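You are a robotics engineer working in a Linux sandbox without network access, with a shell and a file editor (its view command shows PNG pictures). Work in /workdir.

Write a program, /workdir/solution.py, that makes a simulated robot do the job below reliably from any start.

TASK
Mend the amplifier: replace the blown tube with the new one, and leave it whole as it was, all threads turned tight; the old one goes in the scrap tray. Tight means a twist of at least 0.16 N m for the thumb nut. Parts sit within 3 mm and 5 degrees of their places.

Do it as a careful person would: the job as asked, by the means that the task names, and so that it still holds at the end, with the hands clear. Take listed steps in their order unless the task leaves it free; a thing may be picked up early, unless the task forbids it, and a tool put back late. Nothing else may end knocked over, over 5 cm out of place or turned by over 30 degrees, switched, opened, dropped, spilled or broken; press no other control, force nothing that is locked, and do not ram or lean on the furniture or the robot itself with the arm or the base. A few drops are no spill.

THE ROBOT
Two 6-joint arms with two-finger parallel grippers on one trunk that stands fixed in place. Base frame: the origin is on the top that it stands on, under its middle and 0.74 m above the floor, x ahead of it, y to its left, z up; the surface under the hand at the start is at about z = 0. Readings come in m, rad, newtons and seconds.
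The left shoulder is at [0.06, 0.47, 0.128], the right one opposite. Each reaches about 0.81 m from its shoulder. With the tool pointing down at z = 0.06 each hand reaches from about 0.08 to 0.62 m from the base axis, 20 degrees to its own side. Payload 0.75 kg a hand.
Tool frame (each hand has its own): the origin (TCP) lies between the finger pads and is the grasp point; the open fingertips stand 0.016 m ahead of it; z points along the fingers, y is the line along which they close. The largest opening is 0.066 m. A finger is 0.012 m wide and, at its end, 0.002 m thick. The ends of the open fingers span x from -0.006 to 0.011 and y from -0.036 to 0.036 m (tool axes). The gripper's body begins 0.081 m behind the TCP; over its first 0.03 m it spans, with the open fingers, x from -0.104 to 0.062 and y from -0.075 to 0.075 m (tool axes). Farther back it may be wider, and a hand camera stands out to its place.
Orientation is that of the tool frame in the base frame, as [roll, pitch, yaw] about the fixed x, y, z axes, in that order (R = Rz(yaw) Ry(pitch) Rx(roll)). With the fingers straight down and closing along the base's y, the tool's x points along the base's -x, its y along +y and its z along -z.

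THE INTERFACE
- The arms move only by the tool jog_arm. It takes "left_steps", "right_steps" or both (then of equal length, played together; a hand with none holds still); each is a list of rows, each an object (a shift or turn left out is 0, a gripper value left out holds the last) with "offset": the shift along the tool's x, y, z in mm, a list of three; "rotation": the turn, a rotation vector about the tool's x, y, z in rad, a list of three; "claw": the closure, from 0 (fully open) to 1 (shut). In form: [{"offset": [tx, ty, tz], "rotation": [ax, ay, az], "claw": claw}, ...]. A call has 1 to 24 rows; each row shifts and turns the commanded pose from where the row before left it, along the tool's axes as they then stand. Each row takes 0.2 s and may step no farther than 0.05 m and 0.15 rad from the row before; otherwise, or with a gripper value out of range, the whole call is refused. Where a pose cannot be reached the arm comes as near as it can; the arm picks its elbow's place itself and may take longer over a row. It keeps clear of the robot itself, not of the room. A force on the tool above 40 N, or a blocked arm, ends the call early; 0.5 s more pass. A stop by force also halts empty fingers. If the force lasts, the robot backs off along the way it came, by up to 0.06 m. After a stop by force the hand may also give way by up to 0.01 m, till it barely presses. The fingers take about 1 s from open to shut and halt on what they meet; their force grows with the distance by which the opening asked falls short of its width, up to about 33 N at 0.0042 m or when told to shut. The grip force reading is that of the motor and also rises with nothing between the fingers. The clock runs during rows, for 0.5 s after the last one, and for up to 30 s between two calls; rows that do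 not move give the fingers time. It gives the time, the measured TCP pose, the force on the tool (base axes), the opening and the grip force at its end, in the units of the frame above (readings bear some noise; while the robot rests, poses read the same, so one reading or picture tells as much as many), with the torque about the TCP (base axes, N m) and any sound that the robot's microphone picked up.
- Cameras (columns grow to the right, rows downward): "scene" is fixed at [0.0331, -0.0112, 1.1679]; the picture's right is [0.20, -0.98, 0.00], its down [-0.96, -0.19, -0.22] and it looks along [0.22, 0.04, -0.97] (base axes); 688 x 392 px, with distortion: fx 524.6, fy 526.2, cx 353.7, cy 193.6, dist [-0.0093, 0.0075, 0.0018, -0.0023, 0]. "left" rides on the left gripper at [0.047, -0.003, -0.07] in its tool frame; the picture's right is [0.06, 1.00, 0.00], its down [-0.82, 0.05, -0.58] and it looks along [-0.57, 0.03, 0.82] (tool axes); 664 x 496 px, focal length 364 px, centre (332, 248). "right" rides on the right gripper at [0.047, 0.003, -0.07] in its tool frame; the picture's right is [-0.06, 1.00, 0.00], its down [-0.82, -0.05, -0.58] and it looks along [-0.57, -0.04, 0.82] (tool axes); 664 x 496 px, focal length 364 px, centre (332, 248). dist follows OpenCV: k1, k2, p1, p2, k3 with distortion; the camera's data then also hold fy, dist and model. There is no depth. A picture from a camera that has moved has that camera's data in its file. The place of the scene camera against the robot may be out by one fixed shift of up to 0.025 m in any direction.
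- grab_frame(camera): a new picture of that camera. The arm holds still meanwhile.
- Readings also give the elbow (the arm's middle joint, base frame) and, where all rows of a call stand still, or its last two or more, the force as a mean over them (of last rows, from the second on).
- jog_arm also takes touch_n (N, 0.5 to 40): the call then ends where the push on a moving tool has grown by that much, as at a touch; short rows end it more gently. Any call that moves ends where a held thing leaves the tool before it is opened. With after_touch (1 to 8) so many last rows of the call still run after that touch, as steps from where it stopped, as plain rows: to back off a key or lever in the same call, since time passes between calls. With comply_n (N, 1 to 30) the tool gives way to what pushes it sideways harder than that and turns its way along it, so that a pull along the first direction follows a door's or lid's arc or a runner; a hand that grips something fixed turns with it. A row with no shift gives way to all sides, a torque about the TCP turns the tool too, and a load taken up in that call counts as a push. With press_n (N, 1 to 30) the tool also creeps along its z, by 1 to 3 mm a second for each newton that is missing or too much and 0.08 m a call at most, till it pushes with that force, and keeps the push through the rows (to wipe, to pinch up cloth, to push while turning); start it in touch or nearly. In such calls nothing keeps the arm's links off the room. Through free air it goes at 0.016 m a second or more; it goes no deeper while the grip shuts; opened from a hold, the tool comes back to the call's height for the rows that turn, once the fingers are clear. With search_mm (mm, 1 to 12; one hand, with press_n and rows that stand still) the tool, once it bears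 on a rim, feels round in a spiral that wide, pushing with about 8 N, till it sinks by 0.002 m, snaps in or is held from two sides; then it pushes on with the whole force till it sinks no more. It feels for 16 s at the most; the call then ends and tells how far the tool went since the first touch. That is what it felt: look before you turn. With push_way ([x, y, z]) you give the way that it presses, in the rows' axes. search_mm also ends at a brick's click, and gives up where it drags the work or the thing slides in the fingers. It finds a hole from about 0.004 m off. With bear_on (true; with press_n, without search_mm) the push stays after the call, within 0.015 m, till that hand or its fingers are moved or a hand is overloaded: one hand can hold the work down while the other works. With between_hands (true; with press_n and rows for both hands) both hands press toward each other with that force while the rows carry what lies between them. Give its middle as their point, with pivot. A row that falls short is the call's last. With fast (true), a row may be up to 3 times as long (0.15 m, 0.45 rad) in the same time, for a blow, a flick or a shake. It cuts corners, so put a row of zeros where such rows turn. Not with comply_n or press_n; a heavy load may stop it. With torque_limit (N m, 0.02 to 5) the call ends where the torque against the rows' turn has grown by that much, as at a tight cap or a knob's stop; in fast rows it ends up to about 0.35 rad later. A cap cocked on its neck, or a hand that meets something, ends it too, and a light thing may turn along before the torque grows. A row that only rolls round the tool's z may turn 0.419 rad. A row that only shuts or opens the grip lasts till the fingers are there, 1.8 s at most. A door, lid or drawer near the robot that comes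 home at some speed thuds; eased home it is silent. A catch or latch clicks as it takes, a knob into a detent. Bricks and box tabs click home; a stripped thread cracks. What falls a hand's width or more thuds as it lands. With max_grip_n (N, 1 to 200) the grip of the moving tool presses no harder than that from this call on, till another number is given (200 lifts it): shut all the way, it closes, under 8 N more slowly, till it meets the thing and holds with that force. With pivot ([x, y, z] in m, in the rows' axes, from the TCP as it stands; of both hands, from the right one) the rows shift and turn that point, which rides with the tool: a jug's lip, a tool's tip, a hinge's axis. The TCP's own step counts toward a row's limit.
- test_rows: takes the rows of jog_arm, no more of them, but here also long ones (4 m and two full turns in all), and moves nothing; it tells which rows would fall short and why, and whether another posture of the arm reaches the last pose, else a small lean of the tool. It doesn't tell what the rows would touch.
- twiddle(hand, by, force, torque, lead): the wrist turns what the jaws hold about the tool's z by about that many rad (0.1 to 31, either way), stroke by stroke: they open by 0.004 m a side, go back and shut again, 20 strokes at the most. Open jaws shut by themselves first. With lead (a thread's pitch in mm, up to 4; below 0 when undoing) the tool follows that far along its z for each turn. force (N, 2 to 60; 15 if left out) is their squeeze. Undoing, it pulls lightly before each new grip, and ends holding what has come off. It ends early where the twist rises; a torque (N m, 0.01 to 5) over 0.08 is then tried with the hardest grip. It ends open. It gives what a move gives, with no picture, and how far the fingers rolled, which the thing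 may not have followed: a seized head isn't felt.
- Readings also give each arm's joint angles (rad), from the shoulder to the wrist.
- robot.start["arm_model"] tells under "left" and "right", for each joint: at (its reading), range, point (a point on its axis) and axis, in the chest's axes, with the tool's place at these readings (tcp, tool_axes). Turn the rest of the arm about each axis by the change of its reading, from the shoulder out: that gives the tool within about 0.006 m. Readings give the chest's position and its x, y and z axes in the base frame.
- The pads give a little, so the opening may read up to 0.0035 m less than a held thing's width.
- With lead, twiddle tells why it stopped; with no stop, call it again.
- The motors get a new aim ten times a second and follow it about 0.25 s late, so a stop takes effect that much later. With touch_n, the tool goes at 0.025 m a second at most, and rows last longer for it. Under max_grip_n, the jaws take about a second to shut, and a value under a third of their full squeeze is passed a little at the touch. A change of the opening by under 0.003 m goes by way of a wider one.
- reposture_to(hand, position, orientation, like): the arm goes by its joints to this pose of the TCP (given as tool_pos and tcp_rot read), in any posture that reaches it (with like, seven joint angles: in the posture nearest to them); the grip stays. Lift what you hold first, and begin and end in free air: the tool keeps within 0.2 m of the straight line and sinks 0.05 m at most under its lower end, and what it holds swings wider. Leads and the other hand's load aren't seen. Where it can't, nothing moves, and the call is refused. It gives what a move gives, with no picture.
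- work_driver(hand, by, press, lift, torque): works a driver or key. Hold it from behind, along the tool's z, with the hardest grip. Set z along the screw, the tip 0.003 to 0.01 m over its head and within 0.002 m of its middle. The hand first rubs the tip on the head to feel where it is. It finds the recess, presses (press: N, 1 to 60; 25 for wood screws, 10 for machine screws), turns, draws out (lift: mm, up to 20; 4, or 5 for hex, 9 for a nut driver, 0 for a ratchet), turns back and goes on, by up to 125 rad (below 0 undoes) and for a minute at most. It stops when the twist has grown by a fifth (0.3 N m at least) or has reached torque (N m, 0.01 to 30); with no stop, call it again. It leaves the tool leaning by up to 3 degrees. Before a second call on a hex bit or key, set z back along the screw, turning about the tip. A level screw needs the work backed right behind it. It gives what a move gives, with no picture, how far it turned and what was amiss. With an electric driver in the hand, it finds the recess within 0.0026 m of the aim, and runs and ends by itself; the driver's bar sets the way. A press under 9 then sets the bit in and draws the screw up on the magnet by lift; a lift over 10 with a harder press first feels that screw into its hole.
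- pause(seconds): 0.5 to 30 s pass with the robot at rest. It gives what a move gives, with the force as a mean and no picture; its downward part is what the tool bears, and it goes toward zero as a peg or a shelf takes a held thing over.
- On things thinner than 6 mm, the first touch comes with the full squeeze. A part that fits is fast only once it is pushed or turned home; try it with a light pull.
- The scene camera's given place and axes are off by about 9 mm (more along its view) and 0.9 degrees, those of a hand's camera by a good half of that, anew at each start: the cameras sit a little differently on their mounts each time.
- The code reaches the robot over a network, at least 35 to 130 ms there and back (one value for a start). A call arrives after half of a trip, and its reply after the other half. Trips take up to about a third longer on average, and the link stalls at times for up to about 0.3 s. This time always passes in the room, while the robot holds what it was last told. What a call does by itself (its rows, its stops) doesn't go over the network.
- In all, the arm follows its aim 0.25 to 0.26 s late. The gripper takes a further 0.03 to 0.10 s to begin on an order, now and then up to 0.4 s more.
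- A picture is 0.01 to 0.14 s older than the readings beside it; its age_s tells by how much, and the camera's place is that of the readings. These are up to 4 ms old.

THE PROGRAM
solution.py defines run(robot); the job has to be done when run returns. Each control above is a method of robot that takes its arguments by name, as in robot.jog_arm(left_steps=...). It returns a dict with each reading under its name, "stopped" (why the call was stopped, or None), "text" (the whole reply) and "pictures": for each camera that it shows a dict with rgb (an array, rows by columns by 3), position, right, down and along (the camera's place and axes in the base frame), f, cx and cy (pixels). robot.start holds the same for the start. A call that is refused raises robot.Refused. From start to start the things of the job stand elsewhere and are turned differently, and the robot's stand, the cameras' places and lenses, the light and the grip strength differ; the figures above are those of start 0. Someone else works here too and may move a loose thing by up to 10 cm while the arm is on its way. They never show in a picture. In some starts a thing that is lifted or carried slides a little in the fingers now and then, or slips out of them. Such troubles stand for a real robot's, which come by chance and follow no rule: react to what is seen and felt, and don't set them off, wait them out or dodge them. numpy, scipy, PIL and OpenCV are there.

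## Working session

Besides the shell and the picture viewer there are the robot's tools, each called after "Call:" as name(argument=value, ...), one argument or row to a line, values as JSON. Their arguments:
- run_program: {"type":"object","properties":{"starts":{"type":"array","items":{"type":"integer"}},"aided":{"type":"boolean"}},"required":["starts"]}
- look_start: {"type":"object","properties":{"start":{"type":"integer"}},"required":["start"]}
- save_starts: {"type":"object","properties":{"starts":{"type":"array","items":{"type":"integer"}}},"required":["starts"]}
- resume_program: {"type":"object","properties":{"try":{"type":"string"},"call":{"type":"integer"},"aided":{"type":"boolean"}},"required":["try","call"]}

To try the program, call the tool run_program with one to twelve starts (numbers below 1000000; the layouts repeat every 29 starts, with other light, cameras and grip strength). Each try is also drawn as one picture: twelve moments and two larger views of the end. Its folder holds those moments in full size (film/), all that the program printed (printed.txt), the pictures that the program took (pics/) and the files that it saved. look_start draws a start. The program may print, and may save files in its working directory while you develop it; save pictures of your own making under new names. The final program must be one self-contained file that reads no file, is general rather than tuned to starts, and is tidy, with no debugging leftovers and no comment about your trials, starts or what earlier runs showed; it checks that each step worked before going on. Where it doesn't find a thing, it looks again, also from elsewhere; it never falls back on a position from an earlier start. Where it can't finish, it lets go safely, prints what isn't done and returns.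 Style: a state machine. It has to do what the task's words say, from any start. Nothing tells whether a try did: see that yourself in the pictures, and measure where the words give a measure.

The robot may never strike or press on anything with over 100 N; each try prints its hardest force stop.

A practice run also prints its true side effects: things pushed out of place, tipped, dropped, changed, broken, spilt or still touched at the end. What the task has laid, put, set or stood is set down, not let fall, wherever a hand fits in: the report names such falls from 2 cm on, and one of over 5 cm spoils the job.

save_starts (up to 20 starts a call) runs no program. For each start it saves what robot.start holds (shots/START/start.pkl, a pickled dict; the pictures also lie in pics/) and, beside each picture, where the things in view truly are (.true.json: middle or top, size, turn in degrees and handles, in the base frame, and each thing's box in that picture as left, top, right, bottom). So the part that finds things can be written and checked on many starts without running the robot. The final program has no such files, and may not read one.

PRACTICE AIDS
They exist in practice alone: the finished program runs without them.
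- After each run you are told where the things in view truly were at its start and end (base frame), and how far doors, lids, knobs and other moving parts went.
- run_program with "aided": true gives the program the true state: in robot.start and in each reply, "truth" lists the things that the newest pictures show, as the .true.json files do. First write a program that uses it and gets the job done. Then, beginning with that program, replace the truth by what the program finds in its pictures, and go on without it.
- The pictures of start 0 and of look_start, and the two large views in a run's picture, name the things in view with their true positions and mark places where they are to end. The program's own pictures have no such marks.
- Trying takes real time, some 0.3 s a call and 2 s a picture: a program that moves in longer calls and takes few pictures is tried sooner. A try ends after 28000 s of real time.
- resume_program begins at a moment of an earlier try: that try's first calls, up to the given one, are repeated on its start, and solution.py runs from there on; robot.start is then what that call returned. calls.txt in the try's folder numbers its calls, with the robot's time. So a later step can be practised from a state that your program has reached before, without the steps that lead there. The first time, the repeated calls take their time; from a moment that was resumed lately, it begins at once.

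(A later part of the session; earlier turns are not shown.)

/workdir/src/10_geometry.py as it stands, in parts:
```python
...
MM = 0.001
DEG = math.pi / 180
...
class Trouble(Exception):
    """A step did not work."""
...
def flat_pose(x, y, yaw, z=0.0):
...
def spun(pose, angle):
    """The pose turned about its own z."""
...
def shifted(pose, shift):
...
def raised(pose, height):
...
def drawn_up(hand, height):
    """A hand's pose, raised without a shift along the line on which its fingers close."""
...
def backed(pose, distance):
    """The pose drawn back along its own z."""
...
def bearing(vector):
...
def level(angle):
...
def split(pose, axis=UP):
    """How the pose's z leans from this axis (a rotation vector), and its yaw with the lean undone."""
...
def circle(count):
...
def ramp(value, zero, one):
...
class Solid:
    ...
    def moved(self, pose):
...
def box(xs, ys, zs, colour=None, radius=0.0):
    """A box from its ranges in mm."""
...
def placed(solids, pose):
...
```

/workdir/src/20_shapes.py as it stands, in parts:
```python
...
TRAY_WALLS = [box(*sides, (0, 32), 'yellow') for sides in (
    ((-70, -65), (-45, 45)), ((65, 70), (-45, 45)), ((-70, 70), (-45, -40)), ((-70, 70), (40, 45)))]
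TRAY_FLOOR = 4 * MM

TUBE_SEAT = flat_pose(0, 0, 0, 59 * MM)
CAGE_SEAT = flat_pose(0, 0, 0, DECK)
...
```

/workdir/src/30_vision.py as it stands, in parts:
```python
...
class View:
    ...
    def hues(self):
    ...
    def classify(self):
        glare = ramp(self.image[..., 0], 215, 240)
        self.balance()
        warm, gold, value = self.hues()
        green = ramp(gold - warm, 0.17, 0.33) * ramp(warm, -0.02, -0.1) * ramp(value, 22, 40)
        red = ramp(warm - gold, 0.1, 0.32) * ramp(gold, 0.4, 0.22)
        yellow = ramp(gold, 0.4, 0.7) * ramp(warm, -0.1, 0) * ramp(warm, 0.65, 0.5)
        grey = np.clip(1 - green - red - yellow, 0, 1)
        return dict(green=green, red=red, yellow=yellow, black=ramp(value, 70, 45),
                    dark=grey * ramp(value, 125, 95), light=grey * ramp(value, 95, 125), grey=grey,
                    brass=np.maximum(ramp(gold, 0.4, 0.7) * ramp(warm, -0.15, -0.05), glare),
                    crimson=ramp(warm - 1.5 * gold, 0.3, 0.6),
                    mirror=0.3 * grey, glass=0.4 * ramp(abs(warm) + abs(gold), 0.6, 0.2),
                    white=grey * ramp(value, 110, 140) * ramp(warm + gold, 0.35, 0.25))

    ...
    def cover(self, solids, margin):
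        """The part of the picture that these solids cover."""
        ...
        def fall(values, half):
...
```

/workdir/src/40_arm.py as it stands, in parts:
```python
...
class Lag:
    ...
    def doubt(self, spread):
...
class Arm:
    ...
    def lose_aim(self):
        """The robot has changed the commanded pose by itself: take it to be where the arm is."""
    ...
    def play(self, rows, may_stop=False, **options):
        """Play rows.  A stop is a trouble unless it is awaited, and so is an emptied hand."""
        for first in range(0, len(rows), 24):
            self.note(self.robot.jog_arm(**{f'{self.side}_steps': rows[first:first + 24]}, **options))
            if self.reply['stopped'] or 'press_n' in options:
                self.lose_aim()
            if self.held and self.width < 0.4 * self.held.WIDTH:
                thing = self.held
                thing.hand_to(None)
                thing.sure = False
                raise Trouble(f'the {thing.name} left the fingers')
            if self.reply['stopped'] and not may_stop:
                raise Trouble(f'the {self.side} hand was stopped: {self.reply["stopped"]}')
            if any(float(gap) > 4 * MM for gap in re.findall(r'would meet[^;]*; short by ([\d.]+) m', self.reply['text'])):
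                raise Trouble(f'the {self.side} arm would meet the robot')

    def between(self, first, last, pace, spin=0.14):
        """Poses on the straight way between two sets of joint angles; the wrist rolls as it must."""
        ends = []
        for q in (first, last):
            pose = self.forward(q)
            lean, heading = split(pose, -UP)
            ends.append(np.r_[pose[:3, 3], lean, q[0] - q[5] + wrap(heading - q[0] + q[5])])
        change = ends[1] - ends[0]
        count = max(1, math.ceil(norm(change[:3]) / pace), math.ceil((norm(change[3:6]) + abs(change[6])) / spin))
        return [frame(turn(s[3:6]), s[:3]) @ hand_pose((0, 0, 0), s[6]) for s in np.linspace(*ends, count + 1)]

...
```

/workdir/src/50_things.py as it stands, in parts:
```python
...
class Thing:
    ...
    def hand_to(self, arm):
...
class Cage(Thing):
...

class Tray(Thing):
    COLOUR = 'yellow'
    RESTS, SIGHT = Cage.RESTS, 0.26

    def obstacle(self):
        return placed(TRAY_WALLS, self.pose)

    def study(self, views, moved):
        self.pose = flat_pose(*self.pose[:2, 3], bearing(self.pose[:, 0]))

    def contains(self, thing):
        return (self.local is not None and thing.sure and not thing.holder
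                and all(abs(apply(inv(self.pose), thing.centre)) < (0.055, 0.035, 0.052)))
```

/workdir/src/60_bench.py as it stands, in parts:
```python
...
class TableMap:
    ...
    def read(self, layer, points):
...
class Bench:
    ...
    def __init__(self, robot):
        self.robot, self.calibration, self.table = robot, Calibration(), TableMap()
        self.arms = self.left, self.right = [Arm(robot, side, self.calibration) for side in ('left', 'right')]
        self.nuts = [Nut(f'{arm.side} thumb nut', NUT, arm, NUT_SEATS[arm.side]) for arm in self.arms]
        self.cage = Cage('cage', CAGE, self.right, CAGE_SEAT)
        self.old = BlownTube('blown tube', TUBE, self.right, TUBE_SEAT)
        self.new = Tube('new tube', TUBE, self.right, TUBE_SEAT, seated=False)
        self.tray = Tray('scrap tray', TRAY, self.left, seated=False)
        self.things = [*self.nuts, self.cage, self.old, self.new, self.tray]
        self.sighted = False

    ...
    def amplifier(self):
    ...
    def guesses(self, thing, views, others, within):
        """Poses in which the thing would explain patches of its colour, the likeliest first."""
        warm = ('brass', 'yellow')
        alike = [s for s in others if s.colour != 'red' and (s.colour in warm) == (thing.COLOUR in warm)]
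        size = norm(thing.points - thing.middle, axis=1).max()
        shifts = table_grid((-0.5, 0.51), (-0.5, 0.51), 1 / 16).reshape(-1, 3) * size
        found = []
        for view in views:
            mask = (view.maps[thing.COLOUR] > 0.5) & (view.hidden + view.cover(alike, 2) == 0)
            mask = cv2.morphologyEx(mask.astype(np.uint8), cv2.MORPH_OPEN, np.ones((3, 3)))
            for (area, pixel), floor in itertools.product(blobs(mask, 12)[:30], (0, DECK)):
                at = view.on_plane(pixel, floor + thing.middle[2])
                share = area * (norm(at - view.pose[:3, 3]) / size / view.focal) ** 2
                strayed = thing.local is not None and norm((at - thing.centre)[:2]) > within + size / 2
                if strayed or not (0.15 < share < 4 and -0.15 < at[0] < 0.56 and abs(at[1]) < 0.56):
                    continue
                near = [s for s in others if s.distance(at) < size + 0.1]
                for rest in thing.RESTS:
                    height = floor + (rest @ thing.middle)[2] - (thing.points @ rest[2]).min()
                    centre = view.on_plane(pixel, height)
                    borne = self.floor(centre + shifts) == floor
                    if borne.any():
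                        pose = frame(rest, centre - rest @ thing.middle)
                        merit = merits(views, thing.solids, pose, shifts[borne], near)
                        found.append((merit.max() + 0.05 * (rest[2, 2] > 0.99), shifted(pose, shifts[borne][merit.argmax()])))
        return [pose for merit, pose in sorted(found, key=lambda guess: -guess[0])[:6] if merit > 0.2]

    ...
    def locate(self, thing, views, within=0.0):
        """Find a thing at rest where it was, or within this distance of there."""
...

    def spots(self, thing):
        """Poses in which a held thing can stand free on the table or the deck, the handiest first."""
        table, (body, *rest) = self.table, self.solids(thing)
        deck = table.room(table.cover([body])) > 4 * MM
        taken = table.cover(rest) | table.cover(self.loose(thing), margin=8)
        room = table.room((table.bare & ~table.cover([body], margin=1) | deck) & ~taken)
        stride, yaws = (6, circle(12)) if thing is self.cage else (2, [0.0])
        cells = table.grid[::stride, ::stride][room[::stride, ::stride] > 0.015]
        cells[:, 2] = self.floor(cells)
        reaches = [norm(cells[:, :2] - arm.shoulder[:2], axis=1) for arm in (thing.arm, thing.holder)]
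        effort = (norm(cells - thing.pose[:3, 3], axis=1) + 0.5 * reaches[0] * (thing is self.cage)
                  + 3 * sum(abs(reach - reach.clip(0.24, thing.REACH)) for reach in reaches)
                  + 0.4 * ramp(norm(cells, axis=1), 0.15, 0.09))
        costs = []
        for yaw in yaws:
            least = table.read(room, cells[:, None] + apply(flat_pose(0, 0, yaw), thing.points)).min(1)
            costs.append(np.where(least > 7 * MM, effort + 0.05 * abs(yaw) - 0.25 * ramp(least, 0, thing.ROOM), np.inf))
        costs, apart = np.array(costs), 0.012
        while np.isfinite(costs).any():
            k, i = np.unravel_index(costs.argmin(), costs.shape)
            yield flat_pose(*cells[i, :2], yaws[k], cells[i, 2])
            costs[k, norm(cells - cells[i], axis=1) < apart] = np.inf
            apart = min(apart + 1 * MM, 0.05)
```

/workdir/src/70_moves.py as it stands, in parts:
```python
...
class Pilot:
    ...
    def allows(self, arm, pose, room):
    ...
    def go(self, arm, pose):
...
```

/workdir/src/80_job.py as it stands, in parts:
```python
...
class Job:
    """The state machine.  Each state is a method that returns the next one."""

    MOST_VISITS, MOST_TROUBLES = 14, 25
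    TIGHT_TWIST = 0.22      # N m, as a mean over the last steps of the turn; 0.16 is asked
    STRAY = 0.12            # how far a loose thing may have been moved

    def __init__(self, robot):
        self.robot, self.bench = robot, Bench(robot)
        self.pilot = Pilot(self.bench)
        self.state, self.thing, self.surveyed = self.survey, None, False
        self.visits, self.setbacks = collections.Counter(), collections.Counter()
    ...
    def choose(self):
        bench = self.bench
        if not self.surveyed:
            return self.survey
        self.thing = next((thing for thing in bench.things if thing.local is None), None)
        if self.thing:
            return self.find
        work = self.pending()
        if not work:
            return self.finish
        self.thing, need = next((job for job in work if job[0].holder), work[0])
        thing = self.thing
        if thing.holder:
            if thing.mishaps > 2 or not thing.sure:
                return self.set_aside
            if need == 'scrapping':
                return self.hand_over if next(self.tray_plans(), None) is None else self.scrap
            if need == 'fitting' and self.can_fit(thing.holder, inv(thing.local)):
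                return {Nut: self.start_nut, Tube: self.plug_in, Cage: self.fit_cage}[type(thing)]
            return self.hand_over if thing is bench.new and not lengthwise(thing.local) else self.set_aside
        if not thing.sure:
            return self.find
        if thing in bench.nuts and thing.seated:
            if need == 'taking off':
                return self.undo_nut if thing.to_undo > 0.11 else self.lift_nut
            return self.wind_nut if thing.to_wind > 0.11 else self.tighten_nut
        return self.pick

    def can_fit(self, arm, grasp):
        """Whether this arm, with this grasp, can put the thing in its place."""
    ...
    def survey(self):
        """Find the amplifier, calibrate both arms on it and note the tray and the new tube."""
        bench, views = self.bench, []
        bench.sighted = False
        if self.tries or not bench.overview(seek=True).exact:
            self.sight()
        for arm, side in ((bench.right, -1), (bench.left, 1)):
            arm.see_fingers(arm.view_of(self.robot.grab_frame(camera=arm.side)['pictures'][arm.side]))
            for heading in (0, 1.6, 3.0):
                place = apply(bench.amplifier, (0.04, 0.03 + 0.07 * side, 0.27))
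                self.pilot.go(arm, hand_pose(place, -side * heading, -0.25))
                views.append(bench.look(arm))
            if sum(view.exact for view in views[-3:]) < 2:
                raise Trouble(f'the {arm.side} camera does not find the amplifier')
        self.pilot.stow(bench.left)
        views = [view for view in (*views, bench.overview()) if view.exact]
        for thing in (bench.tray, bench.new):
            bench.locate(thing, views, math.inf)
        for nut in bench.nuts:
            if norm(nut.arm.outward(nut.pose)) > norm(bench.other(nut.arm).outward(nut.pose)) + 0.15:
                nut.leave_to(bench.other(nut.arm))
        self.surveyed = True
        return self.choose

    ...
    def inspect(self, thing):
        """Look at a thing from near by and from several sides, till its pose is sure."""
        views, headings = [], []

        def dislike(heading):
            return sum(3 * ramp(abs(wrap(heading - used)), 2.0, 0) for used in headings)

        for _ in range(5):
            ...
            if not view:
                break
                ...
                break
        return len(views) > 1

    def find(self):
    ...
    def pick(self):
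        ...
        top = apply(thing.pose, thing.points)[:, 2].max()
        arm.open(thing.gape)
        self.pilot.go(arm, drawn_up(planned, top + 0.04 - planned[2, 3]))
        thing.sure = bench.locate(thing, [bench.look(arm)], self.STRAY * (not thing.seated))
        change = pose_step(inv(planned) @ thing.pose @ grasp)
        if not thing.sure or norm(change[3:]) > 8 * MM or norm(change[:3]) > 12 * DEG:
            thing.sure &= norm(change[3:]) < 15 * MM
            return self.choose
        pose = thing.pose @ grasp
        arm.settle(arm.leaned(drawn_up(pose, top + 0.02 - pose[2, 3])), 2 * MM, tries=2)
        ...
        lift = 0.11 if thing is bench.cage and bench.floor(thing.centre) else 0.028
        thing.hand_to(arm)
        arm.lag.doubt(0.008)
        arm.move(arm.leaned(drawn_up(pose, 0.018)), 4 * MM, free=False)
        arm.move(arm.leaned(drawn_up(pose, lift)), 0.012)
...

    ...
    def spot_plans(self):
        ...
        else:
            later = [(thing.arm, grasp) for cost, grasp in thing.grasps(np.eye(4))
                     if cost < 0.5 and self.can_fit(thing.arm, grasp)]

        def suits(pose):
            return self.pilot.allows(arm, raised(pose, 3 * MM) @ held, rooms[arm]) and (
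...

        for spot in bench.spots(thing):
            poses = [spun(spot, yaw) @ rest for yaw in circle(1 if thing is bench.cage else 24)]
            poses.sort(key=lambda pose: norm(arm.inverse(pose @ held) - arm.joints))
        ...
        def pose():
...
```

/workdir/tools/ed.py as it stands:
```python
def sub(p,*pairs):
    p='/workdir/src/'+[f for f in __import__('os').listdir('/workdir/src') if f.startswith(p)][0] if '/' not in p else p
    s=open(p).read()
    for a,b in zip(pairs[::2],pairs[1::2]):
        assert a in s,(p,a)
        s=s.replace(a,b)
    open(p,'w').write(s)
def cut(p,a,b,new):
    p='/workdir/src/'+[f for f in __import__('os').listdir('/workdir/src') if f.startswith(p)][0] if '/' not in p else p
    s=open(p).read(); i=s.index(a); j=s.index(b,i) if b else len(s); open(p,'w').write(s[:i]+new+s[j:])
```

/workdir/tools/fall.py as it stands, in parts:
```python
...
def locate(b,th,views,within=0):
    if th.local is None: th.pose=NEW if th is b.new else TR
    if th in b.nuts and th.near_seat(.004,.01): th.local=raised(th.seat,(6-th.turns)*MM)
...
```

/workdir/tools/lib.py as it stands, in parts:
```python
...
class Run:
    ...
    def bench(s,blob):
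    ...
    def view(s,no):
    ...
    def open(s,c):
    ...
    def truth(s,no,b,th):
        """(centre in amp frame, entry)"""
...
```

```bash
cd /workdir && tools/story '033*409' 57 430 | grep -v _nut | cut -c1-330; tools/story '033*403' 60 203 | grep -v _nut | cut -c1-330
```

```text
#57 set_aside: |!!! INJECT drop left [37 32 16] |!!! TROUBLE the left left the fingers
#60 recover:
#64 find: |locate FAIL f41 0.11/0.00  |L44 0.72/0.53 [128 172 5][-41 21] T-e[0 -0 -0] t50 |L52 0.56/0.40 [133 180 4][-41 22] T-e[-4 -8 0] t50
#72 pick: |L62 0.89/0.75 [129 172 4][-41 22] T-e[-0 -0 0] t50 |L69 0.59/0.28 [127 172 5][-41 21] T-e[2 -0 -1] t50 |L78 1.00/0.85 [130 175 2][-42 21] T-e[-1 -3 2] t50 |!!! TROUBLE the left hand has met something
#85 recover:
#126 set_aside: |!!! INJECT drop right [17 -26 12] |!!! TROUBLE the right left the fingers
#129 recover:
#133 find: |locate FAIL f93 0.85/0.28  |locate FAIL f105 0.65/0.19  |L114 0.86/0.46 [-38 -176 5][-25 39] T-e[5 -5 -2] t0 |L117 0.96/0.82 [-29 -178 -0][-0 -0] T-e[0 -0 1] t0 |L124 0.96/0.79 [-28 -179 0][-0 0] T-e[-0 0 0] t0
#145 pick: |L126 0.98/0.85 [-27 -179 -0][0 0] T-e[-1 0 1] t0 |L128 0.97/0.82 [-29 -179 0][-0 0] T-e[0 0 0] t0 |L130 0.99/0.86 [-29 -178 -0][-0 0] T-e[0 -0 1] t0 |#156r [161 -310 22][14 3] hd 102 w22.0 |G132 1.00/0.84 [-29 -176 27][0 -0] T-e[0 -1 1] t0
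#159 set_aside: |G135 1.00/0.86 [37 -130 86][0 0] T-e[0 -0 0] t1 |G137 1.00/0.82 [39 -128 65][-0 0] T-e[0 -0 0] t0 |L139 0.91/0.85 [39 -127 57][-0 -0] T-e[0 -0 1] t0
#174 pick: |#178 locate cage: f141 1.00/0.86 [-0 -0 58][-0 0] T-e[0 -0 -0] t0 |#183r [193 -129 180][-0 0] hd 89 w6.2 |#186 gauge cage: f143 1.00/0.76 [-1 0 164][-0 0] T-e[0 0 -0] t0
#186 set_aside: |#190 gauge cage: f146 1.00/0.85 [-267 -90 32][0 0] T-e[-1 -0 -0] t0 |#192 gauge cage: f148 1.00/0.85 [-265 -95 5][-0 0] T-e[-1 -1 0] t0 |#200 locate cage: f150 1.00/0.91 [-267 -95 -0][-0 -0] T-e[-1 -0 0] t0
#200 pick: |L152 0.93/0.68 [128 173 5][-41 21] T-e[0 -1 -0] t50 |L154 0.97/0.84 [129 173 4][-42 21] T-e[0 -0 0] t50 |L156 0.96/0.84 [130 175 2][-42 21] T-e[-0 -2 2] t50 |!!! TROUBLE the left hand has met something
#218 recover:
#222 pick: |L159 1.00/0.78 [129 172 5][-41 21] T-e[-0 -0 -0] t50 |L161 0.98/0.50 [133 172 3][-42 20] T-e[-4 -0 1] t50 |L163 0.97/0.70 [131 172 3][-42 20] T-e[-1 -0 1] t50 |!!! TROUBLE the left hand has met something
#239 recover:
#243 pick: |L166 0.96/0.78 [129 172 4][-42 21] T-e[-0 -0 0] t50 |L168 0.97/0.49 [133 172 2][-42 20] T-e[-4 -0 2] t50 |L170 0.98/0.86 [132 171 3][-42 20] T-e[-2 0 1] t50 |#258l [327 47 20][-21 -21] hd 135 w22.2
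#260 set_aside: |L174 0.98/0.87 [51 127 61][-38 27] T-e[-0 0 1] t50
#280 pick: |L181 0.88/0.79 [50 127 61][-37 29] T-e[0 -0 1] t50 |#293l [247 1 74][0 0] hd 103 w22.0
#295 set_aside: |locate FAIL f186 0.53/0.37 
#318 find: |L199 0.92/0.60 [41 121 63][47 15] T-e[0 -0 0] t50 |L201 0.83/0.70 [41 121 62][45 13] T-e[0 -0 0] t50
#323 pick: |L203 0.82/0.60 [41 121 62][45 14] T-e[0 -0 0] t50 |#332l [238 -14 78][-0 -0] hd -59 w22.0
#334 set_aside: |L207 0.84/0.61 [26 132 68][75 49] T-e[0 -4 -0] t50
#355 pick: |L215 0.98/0.55 [28 127 61][40 25] T-e[-0 -0 1] t50
#359 pick: |L222 0.79/0.58 [29 126 61][39 25] T-e[-1 -0 1] t50 |#369l [225 -8 79][-36 -22] hd -59 w22.0 |gauge FAIL f230 0.85/0.21  |!!! TROUBLE the left cannot be made out in the hand
#372 recover:
#375 set_aside: |G234 0.80/0.52 [21 106 101][-92 0] T-e[0 0 -1] t93 |G237 0.78/0.53 [25 111 78][-90 -0] T-e[-0 0 -0] t91 |L240 0.72/0.59 [27 110 69][-89 -2] T-e[0 -0 0] t90
#393 pick: |L242 0.85/0.67 [26 113 69][-89 -2] T-e[0 -2 0] t90 |#401l [220 4 69][-54 -0] hd 90 w22.0 |G244 0.86/0.75 [27 110 102][-90 -2] T-e[0 -3 -0] t91
#404 set_aside: |G247 0.96/0.58 [31 97 81][0 0] T-e[-0 -1 0] t1 |G249 0.85/0.61 [35 97 64][0 0] T-e[-0 -1 0] t0 |L251 1.00/0.83 [35 91 58][0 0] T-e[0 -0 0] t0
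#421 pick:

#60 set_aside: |!!! INJECT drop left [-9 38 9] |!!! TROUBLE the left left the fingers
#63 recover:
#67 find: |L42 0.90/0.76 [118 171 14][-160 -81] T-e[1 0 0] t180 |L49 0.70/0.58 [119 178 14][-144 107] T-e[-0 -6 1] t180
#72 pick: |L58 0.94/0.80 [118 176 14][-93 -153] T-e[0 -4 1] t180 |L60 0.99/0.69 [119 177 13][-144 -106] T-e[-0 -5 1] t180 |L62 0.92/0.84 [118 173 15][-177 31] T-e[0 -1 -0] t180 |#88l [310 -10 20][-19 -0] hd -90 w23.8 |G64 0.80/0.65 [118 172 35][-116 -136] T-e[0 -1 -0] t179
#91 set_aside: |G67 0.89/0.74 [56 128 110][173 43] T-e[0 -0 -0] t179 |G69 0.93/0.66 [58 128 81][-124 -129] T-e[0 0 0] t180 |L71 0.84/0.64 [59 126 73][-87 -157] T-e[0 -0 0] t180
#107 pick: |locate FAIL f73 0.64/0.49 
#110 find: |L81 0.91/0.69 [59 126 73][-179 -14] T-e[0 -0 -0] t180 |L83 0.96/0.70 [59 126 73][-158 84] T-e[0 -0 0] t180
#115 pick: |L85 0.89/0.81 [59 126 72][153 92] T-e[0 -0 0] t180 |#122l [246 -47 72][-36 -21] hd 120 w23.4 |G87 0.82/0.71 [59 128 93][-136 115] T-e[1 0 0] t179
#125 set_aside: |G90 0.65/0.38 [48 377 42][77 -44] T-e[1 0 0] t89 |gauge FAIL f102 0.52/0.40  |!!! TROUBLE the left cannot be made out in the hand
#131 recover:
#134 set_aside: |gauge FAIL f110 0.52/0.30  |L119 0.91/0.73 [22 371 11][63 -64] T-e[1 -0 0] t90
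#154 pick: |L122 0.58/0.51 [24 369 5][26 -38] T-e[-1 -1 1] t90
#158 pick: |L137 0.85/0.74 [26 373 11][68 -65] T-e[-2 -2 1] t90
#162 pick: |L146 1.00/0.76 [11 358 11][-62 65] T-e[2 1 0] t90
#166 find: |L150 0.81/0.74 [24 374 12][72 -54] T-e[-1 -3 -0] t90 |L156 0.88/0.78 [24 373 12][65 -61] T-e[-0 -2 -0] t90
#172 pick: |L158 0.72/0.41 [25 372 12][64 -62] T-e[-1 -2 -0] t90 |#179l [207 177 23][34 -33] hd 46 w22.1 |G170 0.80/0.54 [27 375 34][57 -55] T-e[-4 -3 1] t90
#182 set_aside: |G173 0.84/0.59 [3 368 32][1 0] T-e[-0 0 3] t11 |G175 0.92/0.67 [2 368 7][2 0] T-e[-0 1 3] t9 |G177 0.92/0.66 [1 369 6][1 0] T-e[-0 2 2] t8 |L179 1.00/0.63 [8 366 -0][-0 -0] T-e[-0 -0 0] t0
```

```bash
cd /workdir && sed -n 200,296p src/30_vision.py; grep -n -A6 'def drawn_up\|def backed' src/10_geometry.py; sed -n 40,80p tools/lib.py; cat > /tmp/w.py <<'E'
exec(open('/workdir/tools/lib.py').read())
for d in sorted(glob.glob('/workdir/runs/033*')):
    r=Run(d); st=int(r.name.split('start')[1])
    if st%29 in (4,8,18,27): continue
    out=[]
    for no in range(1,8):
        v=r.view(no); amp=r.views[no]['amp']
        m=(v.cover([box((-80,-20),(200,250),(3,20)).moved(amp)],0)>v.hidden)
        if m.sum()<300: continue
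        w,g,val=v.hues()
        out.append('w%.2f-%.2f g%.2f-%.2f'%(*np.percentile(w[m],[25,85]),*np.percentile(g[m],[25,85])))
    print(st,*out[-4:],sep=' | ')
E
python3 /tmp/w.py 2>&1 | tail -12
```

```text
        seen = apply(back, points)
        flow = -np.cross(moves[:3].T, seen[:, None]) - moves[3:].T
        depth = seen[:, None, 2:]
        flow = (flow[..., :2] - flow[..., 2:] * seen[:, None, :2] / depth) * view.focal / depth
        return view.pixels(seen), unit((normals @ camera[:3, :3])[:, :2]), colours, flow

    def starts(self, tries):
        """The most promising of many draws from the prior."""
        draws = np.random.default_rng(0).normal(0, 1.2, (2500, self.root.shape[1]))
        draws[0] = 0
        merit, widest = -0.002 * (draws ** 2).sum(1) * 6 / draws.shape[1], 0.0
        for view in self.views:
            pixels, ways, colours, flow = self.linearise(view, draws[0])
            if len(pixels):
                spread = math.sqrt((flow ** 2).sum((1, 2)).mean() / 2)
                widest = max(widest, spread)
                moved = pixels[:, None] + np.einsum('kn,pnc->pkc', draws, flow, optimize=True)
                for band in (2, np.clip(spread / 3, 3, 9)):
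                    merit += view.drops(moved, ways, colours, band).mean(0) / len(self.views)
        return draws[:1] if widest < 2 else draws[np.argsort(-merit)[:tries]]

    def refine(self, white):
        for reach in (10, 7, 4, 3, 3):
            offsets, slopes, total = [np.zeros(0)], [np.zeros((0, len(white)))], 0
            for view in self.views:
                pixels, ways, colours, flow = self.linearise(view, white)
                total += len(pixels)
                if len(pixels):
                    offset, found = view.find_edges(pixels, ways, colours, reach)
                    offsets.append(offset[found])
                    slopes.append((flow * ways[:, None]).sum(2)[found])
            misses, slopes = np.concatenate(offsets), np.vstack(slopes)
            scale = max(1.0, reach / 2.5)
            for _ in range(4):
                weight = 0.5 / (1 + (misses / scale) ** 2) ** 2 / scale ** 2
                information = slopes.T @ (slopes * weight[:, None]) + np.eye(len(white))
                change = np.linalg.solve(information, slopes.T @ (weight * misses) - white)
                white, misses = white + change, misses - slopes @ change
        count = int((abs(misses) < 1.5).sum())
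        return count / max(total, 10), count, white, information


def fit_thing(views, solids, guess, turns, shifts, others=(), axes=None, tries=3):
    """Fit a pose.  turns (degrees) and shifts (mm) are the guess's spreads, upright or in these axes.

    The last view's camera is taken as it is; the others may be a little off.
    """
    axes = frame(None, guess[:3, 3]) if axes is None else axes
    rest = inv(axes) @ guess
    spread = np.r_[np.multiply(turns, DEG), np.multiply(shifts, MM), np.full(3 * len(views) - 3, 1.2 * MM)]

    def camera(view, x):
        slips = np.r_[x[6:], 0, 0, 0].reshape(-1, 3)
        return inv(axes @ step_pose(x[:6]) @ rest) @ shifted(view.pose, slips[views.index(view)])

    fit = Fit(views, solids, camera, np.diag(spread ** 2), placed(others, inv(guess)), tries=tries)
    fit.pose = axes @ step_pose(fit.x[:6]) @ rest
    fit.merit = merits(views, solids, fit.pose, np.zeros((1, 3)), others)[0]
    return fit


def merits(views, solids, pose, shifts, others=()):
    sums, lengths = zip(*(view.merits(solids, pose, shifts, others) for view in views))
    return sum(sums) / (sum(lengths) + 8)


def blobs(mask, least):
    """(area, middle) of the mask's patches, the largest first."""
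    _, _, stats, middles = cv2.connectedComponentsWithStats(mask.astype(np.uint8))
    order = np.argsort(-stats[1:, 4]) + 1
    return [(stats[k, 4], middles[k]) for k in order if stats[k, 4] >= least]


def table_grid(xs, ys, pitch, height=0.0):
    x, y = np.meshgrid(np.arange(*xs, pitch), np.arange(*ys, pitch), indexing='ij')
    return np.stack([x, y, np.full_like(x, height)], -1)


def amplifier_guesses(view, solids):
    """Poses in which the amplifier fits a picture, the best first."""
    spots = table_grid((0, 0.65), (-0.6, 0.6), 0.008, DECK).reshape(-1, 3)
    spots = spots[view.shows(view.project(spots))]
    if len(spots) < 10:
        return []
    spread = 0.06 * view.focal / np.median(norm(spots - view.pose[:3, 3], axis=1))
    redness = sample(cv2.GaussianBlur(view.maps['crimson'], (0, 0), spread), view.project(spots)[None])[0]
    spots = spots[np.argsort(-redness)[:1500]]
    guesses = []
    for yaw in circle(48):
        pose = flat_pose(*(spots[0] - 0.04 * level(yaw))[:2], yaw)
        merit = merits([view], solids, pose, spots - spots[0])
        guesses.append((merit.max(), shifted(pose, spots[merit.argmax()] - spots[0])))
    guesses.sort(key=lambda guess: -guess[0])
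    fits = [fit_thing([view], solids, pose, (2, 2, 4), (8, 8, 6), tries=1) for _, pose in guesses[:5]]
    return [fit.pose for fit in sorted(fits, key=lambda fit: -fit.count) if fit.score > 0.45 and fit.count > 45]


76:def drawn_up(hand, height):
77-    """A hand's pose, raised without a shift along the line on which its fingers close."""
78-    way = UP - hand[:3, 1] * hand[2, 1]
79-    return shifted(hand, way * height / max(way[2], 0.5))
80-
81-
82:def backed(pose, distance):
83-    """The pose drawn back along its own z."""
84-    return shifted(pose, -pose[:3, 2] * distance)
85-
86-
87-def swung(pose, vector, centre):
88-    """The pose turned by a rotation vector about a point."""
        m=[(x['centre']-amp,x) for x in t if x['name']==n and amp is not None]
        return min(m,key=lambda e:norm(e[0]-apply(inv(b.amplifier),th.centre)) if th.local is not None else 0) if m else (None,None)
def overlay(v,solids,pose,others=(),im=None):
    if im is None: im=np.ascontiguousarray((255*(v.image[...,::-1].clip(0,255)/255)**0.7).astype(np.uint8))
    camera=inv(pose)@v.pose; P,N,C=v.outline(camera,solids,placed(others,inv(pose)))
    if len(P):
        px=v.pixels(apply(inv(camera),P)); off,ok=v.find_edges(px,unit((N@camera[:3,:3])[:,:2]),C,3)
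        for u,g in zip(px,ok&(abs(off)<1.5)): cv2.circle(im,tuple(np.round(u).astype(int)),1,(255,255,0) if g else (255,0,255),-1)
    return cv2.copyMakeBorder(im,0,496-im.shape[0],0,0,cv2.BORDER_CONSTANT)[:,:664]
def save(ims,cols,sc=1,name='a'):
    ims=[cv2.resize(i,None,fx=sc,fy=sc,interpolation=cv2.INTER_AREA if sc<1 else cv2.INTER_CUBIC) for i in ims]
    while len(ims)%cols: ims.append(ims[0]*0)
    cv2.imwrite(f'/workdir/view/{name}.png',np.vstack([np.hstack(ims[i:i+cols]) for i in range(0,len(ims),cols)]))
def crop(v,c,M,mid,r,n=300):
    u=v.pixels(apply(inv(c),mid)); k=n/2/(r*v.focal/norm(apply(inv(c),mid)))
    im=cv2.warpAffine((255*(v.image[...,::-1].clip(0,255)/255)**0.7).astype(np.uint8),np.array([[k,0,n/2-u[0]*k],[0,k,n/2-u[1]*k]]),(n,n),flags=cv2.INTER_CUBIC)
    P,N,C=v.outline(c,M)
    if len(P):
        px=v.pixels(apply(inv(c),P)); off,ok=v.find_edges(px,unit((N@c[:3,:3])[:,:2]),C,3)
        for q,g in zip(px,ok&(abs(off)<1.5)): cv2.circle(im,tuple(np.round((q-u)*k+n/2).astype(int)),1,(255,255,0) if g else (255,0,255),-1)
    return im

def ps(T): l,h=split(T,-UP); return '%s t%.0f h%.0f'%((T[:3,3]/MM).round().astype(int).tolist(),norm(l)/DEG,h/DEG)
def why(arm,pose,without=None,width=None,load=None,B=None):
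    b=B or job.bench; S=b.solids(without); f,body=hand_points(round((width or arm.width)/MM)); o=[]
    for n,P in (('fing',apply(pose,f)),('body',apply(pose,body)),('load',apply(pose@load.local,load.points) if load else None),('fore',np.linspace(*arm.links(arm.inverse(pose))[1:],6))):
        if P is not None:
            d,k=min((x.distance(P).min(),k) for k,x in enumerate(S)); o.append('%s z%.0f leaf%.0f %.0f@%s'%(n,P[:,2].min()/MM,np.maximum(b.table.read(b.table.leaflet_room(),P),P[:,2]-.27).min()/MM,d/MM,(S[k].middle/MM).round()))
    print(ps(pose),'q',np.round(arm.inverse(pose),2).tolist(),*o,sep=' | ')

def tmap(b):
    t=b.table; m=np.zeros((*t.bare.shape,3),np.uint8); m[t.ever_bare]=(0,70,0); m[t.bare]=(0,170,0); m[t.leaflet_room()<1e-4]=(255,255,255); m[t.cover(b.solids())]+=np.uint8((0,0,150))
    return m[::-1,::-1]
400 | w0.18-0.21 g0.38-0.42 | w0.15-0.19 g0.34-0.42 | w0.19-0.21 g0.38-0.42
401 | w0.07-0.15 g0.36-0.42 | w0.11-0.16 g0.33-0.40 | w0.07-0.12 g0.35-0.38 | w0.13-0.18 g0.36-0.46
402 | w0.14-0.18 g0.36-0.41 | w0.19-0.22 g0.36-0.40 | w0.18-0.21 g0.37-0.44
403 | w0.17-0.20 g0.38-0.43 | w0.21-0.23 g0.38-0.44
405 | w0.19-0.33 g0.32-0.51 | w0.18-0.21 g0.38-0.42 | w0.17-0.20 g0.36-0.42 | w0.20-0.23 g0.35-0.40
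406 | w0.19-0.23 g0.37-0.46 | w0.16-0.19 g0.34-0.43 | w0.18-0.20 g0.34-0.37
407 | w0.17-0.20 g0.38-0.43 | w0.20-0.24 g0.36-0.40 | w0.19-0.22 g0.38-0.46
408 | w0.16-0.20 g0.34-0.43 | w0.20-0.24 g0.35-0.40 | w0.19-0.26 g0.38-0.57 | w0.20-0.22 g0.38-0.43
409 | w0.21-0.24 g0.38-0.42 | w0.19-0.23 g0.34-0.42 | w0.20-0.23 g0.35-0.39 | w0.23-0.25 g0.38-0.50
411 | w0.22-0.24 g0.38-0.42 | w0.21-0.23 g0.37-0.43 | w0.21-0.23 g0.36-0.40
```

```bash
cd /workdir && grep -c 'out of reach' runs/02[2-9]*/dev.txt runs/03*/dev.txt | grep -v ':0' | tr '\n' ' '; grep -h -o 'out of reach.*' runs/02[6-9]*/dev.txt | cut -c50-200 | head -8; cat > /tmp/e10.py <<'E'
exec(open('/workdir/tools/ed.py').read())
sub('20',"TRAY_FLOOR = 4 * MM\n","TRAY_FLOOR = 4 * MM\nBLOCK = [box((-30, 30), (-35, 35), (0, 20), 'wood')]\n")
sub('30',"""                    crimson=ramp(warm - 1.5 * gold, 0.3, 0.6),
""","""                    crimson=ramp(warm - 1.5 * gold, 0.3, 0.6),
                    wood=ramp(abs(gold - 0.47), 0.25, 0.15) * ramp(abs(warm - 0.2), 0.22, 0.13) * ramp(value, 60, 90),
""")
cut('40',"            if self.reply['stopped'] or 'press_n' in options:","    def between(","""            short = 'out of reach' in self.reply['text']
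            if short or self.reply['stopped'] or 'press_n' in options:
                self.lose_aim()
            if self.held and self.width < 0.4 * self.held.WIDTH:
                thing = self.held
                thing.hand_to(None)
                thing.sure = False
                raise Trouble(f'the {thing.name} left the fingers')
            if self.reply['stopped'] and not may_stop:
                raise Trouble(f'the {self.side} hand was stopped: {self.reply["stopped"]}')
            if short:
                raise Trouble(f'the {self.side} arm could not follow its way')

""")
cut('50',"class Tray(Thing):","    def contains(",'''class Block(Thing):
    """The wooden tube rest, which the hands only have to keep clear of."""

    COLOUR, RESTS = 'wood', Cage.RESTS

    def study(self, views, moved):
        self.pose = flat_pose(*self.pose[:2, 3], bearing(self.pose[:, 0]))


class Tray(Block):
    COLOUR, SIGHT = 'yellow', 0.26

    def obstacle(self):
        return placed(TRAY_WALLS, self.pose)

''')
sub('50','''class Block(Thing):
    """The wooden tube rest, which the hands only have to keep clear of."""
''','''class Block(Thing):
    """A thing that stands flat on the table and is never picked up."""
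''')
sub('60',"""        self.things = [*self.nuts, self.cage, self.old, self.new, self.tray]
""","""        self.tube_rest = Block('tube rest', BLOCK, self.left, seated=False)
        self.things = [*self.nuts, self.cage, self.old, self.new, self.tray, self.tube_rest]
""","warm = ('brass', 'yellow')","warm = ('brass', 'yellow', 'wood')",
'''    def spots(self, thing):
        """Poses in which a held thing can stand free on the table or the deck, the handiest first."""
''','''    def spots(self, thing, roomy):
        """Poses in which a held thing can stand free on the table or the deck, the handiest or the roomiest first."""
        handy, wanted, worth = ((0.3, 0.46), 0.07, 0.6) if roomy else ((0.24, thing.REACH), thing.ROOM, 0.25)
''',"reach.clip(0.24, thing.REACH)","reach.clip(*handy)","- 0.25 * ramp(least, 0, thing.ROOM)","- worth * ramp(least, 0, wanted)")
sub('80',"MOST_VISITS, MOST_TROUBLES = 14, 25","MOST_VISITS, MOST_TROUBLES = 20, 25",
"for thing in bench.things if thing.local is None","for thing in (bench.new, bench.tray) if thing.local is None",
"""        for thing in (bench.tray, bench.new):
            bench.locate(thing, views, math.inf)
""","""        for thing in (bench.tray, bench.tube_rest, bench.new):
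            bench.locate(thing, views, math.inf)
""","""        return len(views) > 1
""","""        for neighbour in (self.bench.tray, self.bench.tube_rest):
            if views and (neighbour.local is None or 0 < norm(neighbour.centre - thing.centre) < 0.15):
                self.bench.locate(neighbour, views, self.STRAY)
        return len(views) > 1
""","""        arm.open(thing.gape)
        self.pilot.go(arm, drawn_up(planned, top + 0.04 - planned[2, 3]))
""","""        lookout = backed(planned, 0.06 * max(-planned[2, 0], 0))    # a low camera would look over the thing
        arm.open(thing.gape)
        self.pilot.go(arm, drawn_up(lookout, top + 0.04 - lookout[2, 3]))
""","""            thing.sure &= norm(change[3:]) < 15 * MM
""","""            thing.sure &= norm(change[3:]) < 15 * MM
            self.setbacks[self.task] += self.tries > 1
""","""        thing.hand_to(arm)
        arm.lag.doubt(0.008)
""","""        del self.visits[self.task], self.setbacks[self.task]
        thing.hand_to(arm)
        arm.lag.doubt(0.008)
""")
cut('80',"        def suits(pose):","            poses = [spun(spot","""        unready = rest[2, 2] < 0.99 or not thing.sure
        strays = [level(way) * 0.01 for way in circle(4)] if unready else [np.zeros(3)]

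        def suits(pose):
            return self.pilot.allows(arm, raised(pose, 3 * MM) @ held, rooms[arm]) and (not later or any(
                all(self.pilot.allows(hand, shifted(pose, stray) @ grasp, rooms[hand]) for stray in strays)
                for hand, grasp in later))

        for spot in bench.spots(thing, roomy=unready):
""")
sub('80',"self.can_fit(thing.arm, grasp)]\n\n        unready","self.can_fit(thing.arm, grasp)]\n        unready")
E
python3 /tmp/e10.py && grep -n '\bre\.' src/*; sed -n 1,25p src/10_geometry.py; grep -n -A8 'def hand_pose' src/10_geometry.py
```

```text
runs/031_start306/dev.txt:1 runs/033_start401/dev.txt:3 """Replace the blown tube of the amplifier.

The job is a state machine (class Job, at the end).  Things are found by fitting outlines of
their known shapes to the pictures.  The same fits calibrate the arms' joints and the hand
cameras while the job runs, so poses below are true poses unless they are called readings.
"""
import collections
import copy
import functools
import itertools
import math
import re

import cv2
import numpy as np
from numpy.linalg import inv, norm
from scipy.spatial import ConvexHull
from scipy.spatial.transform import Rotation

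MM = 0.001
DEG = math.pi / 180
UP = np.array([0.0, 0.0, 1.0])


class Trouble(Exception):
129:def hand_pose(at, heading, tilt=0.0):
130-    """Fingers down, the camera looking toward heading; tilt leans the fingers that way."""
131-    return frame(turn(UP * heading) @ turn([0, -tilt, 0]) @ np.diag([-1.0, 1.0, -1.0]), at)
132-
133-
134-class Solid:
135-    """The convex hull of points, rounded by a radius.  Without a colour it only hides things."""
136-
137-    def __init__(self, points, colour=None, radius=0.0):
```

```bash
cd /workdir && cat > /tmp/e11.py <<'E'
exec(open('/workdir/tools/ed.py').read())
sub('10',"import re\n","")
sub('80',"0.06 * max(-planned[2, 0], 0))    #","0.045 * ramp(-planned[2, 0], 0.4, 0.7))   #")
E
python3 /tmp/e11.py && tools/build && cat > /tmp/w.py <<'E'
exec(open('/workdir/tools/lib.py').read())
import time
for d in sorted(glob.glob('/workdir/runs/'+sys.argv[1])):
    r=Run(d); st=int(r.name.split('start')[1])
    c=[c for c in r.cases if c[1]=='locate' and c[2]=='new tube'][0]
    b,_,views=r.open(c); th=Block('tube rest',BLOCK,b.left,seated=False); b.things.append(th)
    t=time.time(); ok=b.locate(th,views,math.inf); tr=None
    for no in c[3]:
        x=r.truth(no,b,th)
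        if x[0] is not None: tr=x
    print(st,st%29,ok,ok and (th.local[:2,3]/MM,round(bearing(th.local[:,0])/DEG)),tr and (tr[0][:2]/MM,tr[1]['yaw']+90),'%.1fs'%(time.time()-t))
E
export OMP_NUM_THREADS=1; python3 /tmp/w.py '033*' 2>&1 | tail -12 | sed 's/array//g' & python3 /tmp/w.py '03[01]*' 2>&1 | tail -14 | sed 's/array//g'; wait
```

```text
400 23 True (([-50.5, 225.4]), 0) (([-50., 225.]), 0.0) 1.8s
401 24 True (([-51.8, 225.5]), 0) (([-50., 225.]), 0.0) 2.5s
402 25 True (([-50.5, 224.9]), 0) (([-50., 225.]), 0.0) 1.7s
403 26 True (([-46.8, 227. ]), 0) (([-50., 225.]), 0.0) 1.7s
404 27 True (([-148. ,  177.6]), -21) (([-149.,  178.]), -21.0) 1.8s
405 28 True (([-50.1, 226.2]), 0) (([-50., 225.]), 0.0) 2.1s
406 0 True (([-47.5, 225.9]), 0) (([-50., 225.]), 0.0) 1.5s
407 1 True (([-50.7, 224.9]), 0) (([-50., 225.]), 0.0) 1.4s
408 2 True (([-50.5, 224.6]), 0) (([-50., 225.]), 0.0) 2.0s
409 3 True (([-51.8, 225.4]), 1) (([-50., 225.]), 0.0) 1.8s
410 4 True (([-137.1,  215.3]), -6) (([-137.,  213.]), -6.0) 1.5s
411 5 True (([-53.2, 225.8]), 1) (([-50., 225.]), 0.0) 1.9s
150 5 True (([-59.1, 231.3]), 1) (([-50., 225.]), 0.0) 1.7s
209 6 True (([-46.4, 225.4]), 0) (([-50., 225.]), 0.0) 2.3s
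214 11 True (([-50.3, 226.9]), 1) (([-50., 225.]), 0.0) 1.8s
301 11 True (([-52.7, 234.3]), 0) (([-50., 225.]), 0.0) 1.8s
324 5 True (([-52.6, 226. ]), 1) (([-50., 225.]), 0.0) 2.1s
330 11 True (([-52.3, 233. ]), 0) (([-50., 225.]), 0.0) 1.9s
209 6 True (([-45.9, 225.7]), 0) (([-50., 225.]), 0.0) 2.0s
304 14 True (([-51. , 226.6]), 0) (([-50., 225.]), 0.0) 1.7s
306 16 True (([-50., 225.]), 0) (([-50., 225.]), 0.0) 2.2s
308 18 True (([-83.9, 245.9]), -10) (([-83., 245.]), -10.0) 1.5s
311 21 True (([-51.9, 225.8]), 0) (([-50., 225.]), 0.0) 2.6s
313 23 True (([-51.4, 227. ]), 2) (([-50., 225.]), 0.0) 1.9s
316 26 True (([-50. , 224.4]), 1) (([-50., 225.]), 0.0) 1.5s
334 15 True (([-49.6, 224.5]), 0) (([-50., 225.]), 0.0) 2.2s
```

```bash
cd /workdir && python3 - <<'E'
exec(open('/workdir/tools/ed.py').read())
for f in ('/workdir/tools/fall.py','/workdir/tools/mock.py'):
    sub(f,"th.pose=NEW if th is b.new else TR","th.pose=NEW if th is b.new else TR if th is b.tray else b.amplifier@flat_pose(*np.multiply({4:(-137,213,-6),8:(-125,111,-9),18:(-83,245,-10),27:(-149,178,-21)}.get(s,(-50,225,0)),(MM,MM,DEG)))")
E
time tools/mock2 -r -o > /tmp/mock_out; grep -cE '.' /tmp/mock_out; grep -E '!!|LIMIT|Error|Stopped' /tmp/mock_out; grep -c mended /tmp/mock_out; head -4 /tmp/mock_out
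```

```text
29
0
0 >r[165,-190,120] t0 h90 >r[374,105,49] t57 h0 <r[91,35,66] t0 h-105 calls 222 12s (3,'survey')
1 >r[120,-160,121] t0 h90 >r[326,151,50] t54 h15 <r[83,67,66] t0 h13 calls 224 12s (4,'scrap')
2 >r[120,-160,121] t0 h90 >r[326,151,50] t54 h15 <l[113,225,66] t0 h40 >l[151,46,66] t0 h45 <r[151,46,66] t0 h45 calls 237 12s (4,'scrap')
3 >r[300,-430,121] t0 h90 >r[274,105,49] t57 h0 <r[67,-142,66] t0 h144 calls 225 13s (5,'scrap')
real	3m37.248s
user	6m48.193s
sys	0m2.973s
```

```bash
cd /workdir && time tools/fall2 nut 120 2>&1 | tail -25;  awk '{print $NF}' /tmp/fall_nut | sort -n | tail -5
```

```text
      6 FAIL 4;     65 ok 1;     36 ok 2;     13 ok 3;
FAIL 4 12 L12 l amp[69,-18,70] tilt90 dir175 no hand can get at 3s
FAIL 4 47 L18 r amp[44,-34,66] tilt0 dir0 no hand can get at 4s
FAIL 4 67 L9 r amp[-117,-270,8] tilt180 dir46 no hand can get at 4s
FAIL 4 69 L11 l amp[152,88,10] tilt47 dir126 no hand can get at 4s
FAIL 4 78 L20 r amp[103,26,66] tilt0 dir0 no hand can get at 4s
FAIL 4 110 L23 r amp[41,-82,71] tilt90 dir-2 no hand can get at 3s
11s
13s
17s
24s
39s
real	5m58.126s
user	10m34.513s
sys	0m4.718s
```

```bash
cd /workdir && cp -r src old/src_v10; tools/build -x "SALT=0
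$(cat exp/dropnut.py)"
```

```text
(no output)
```

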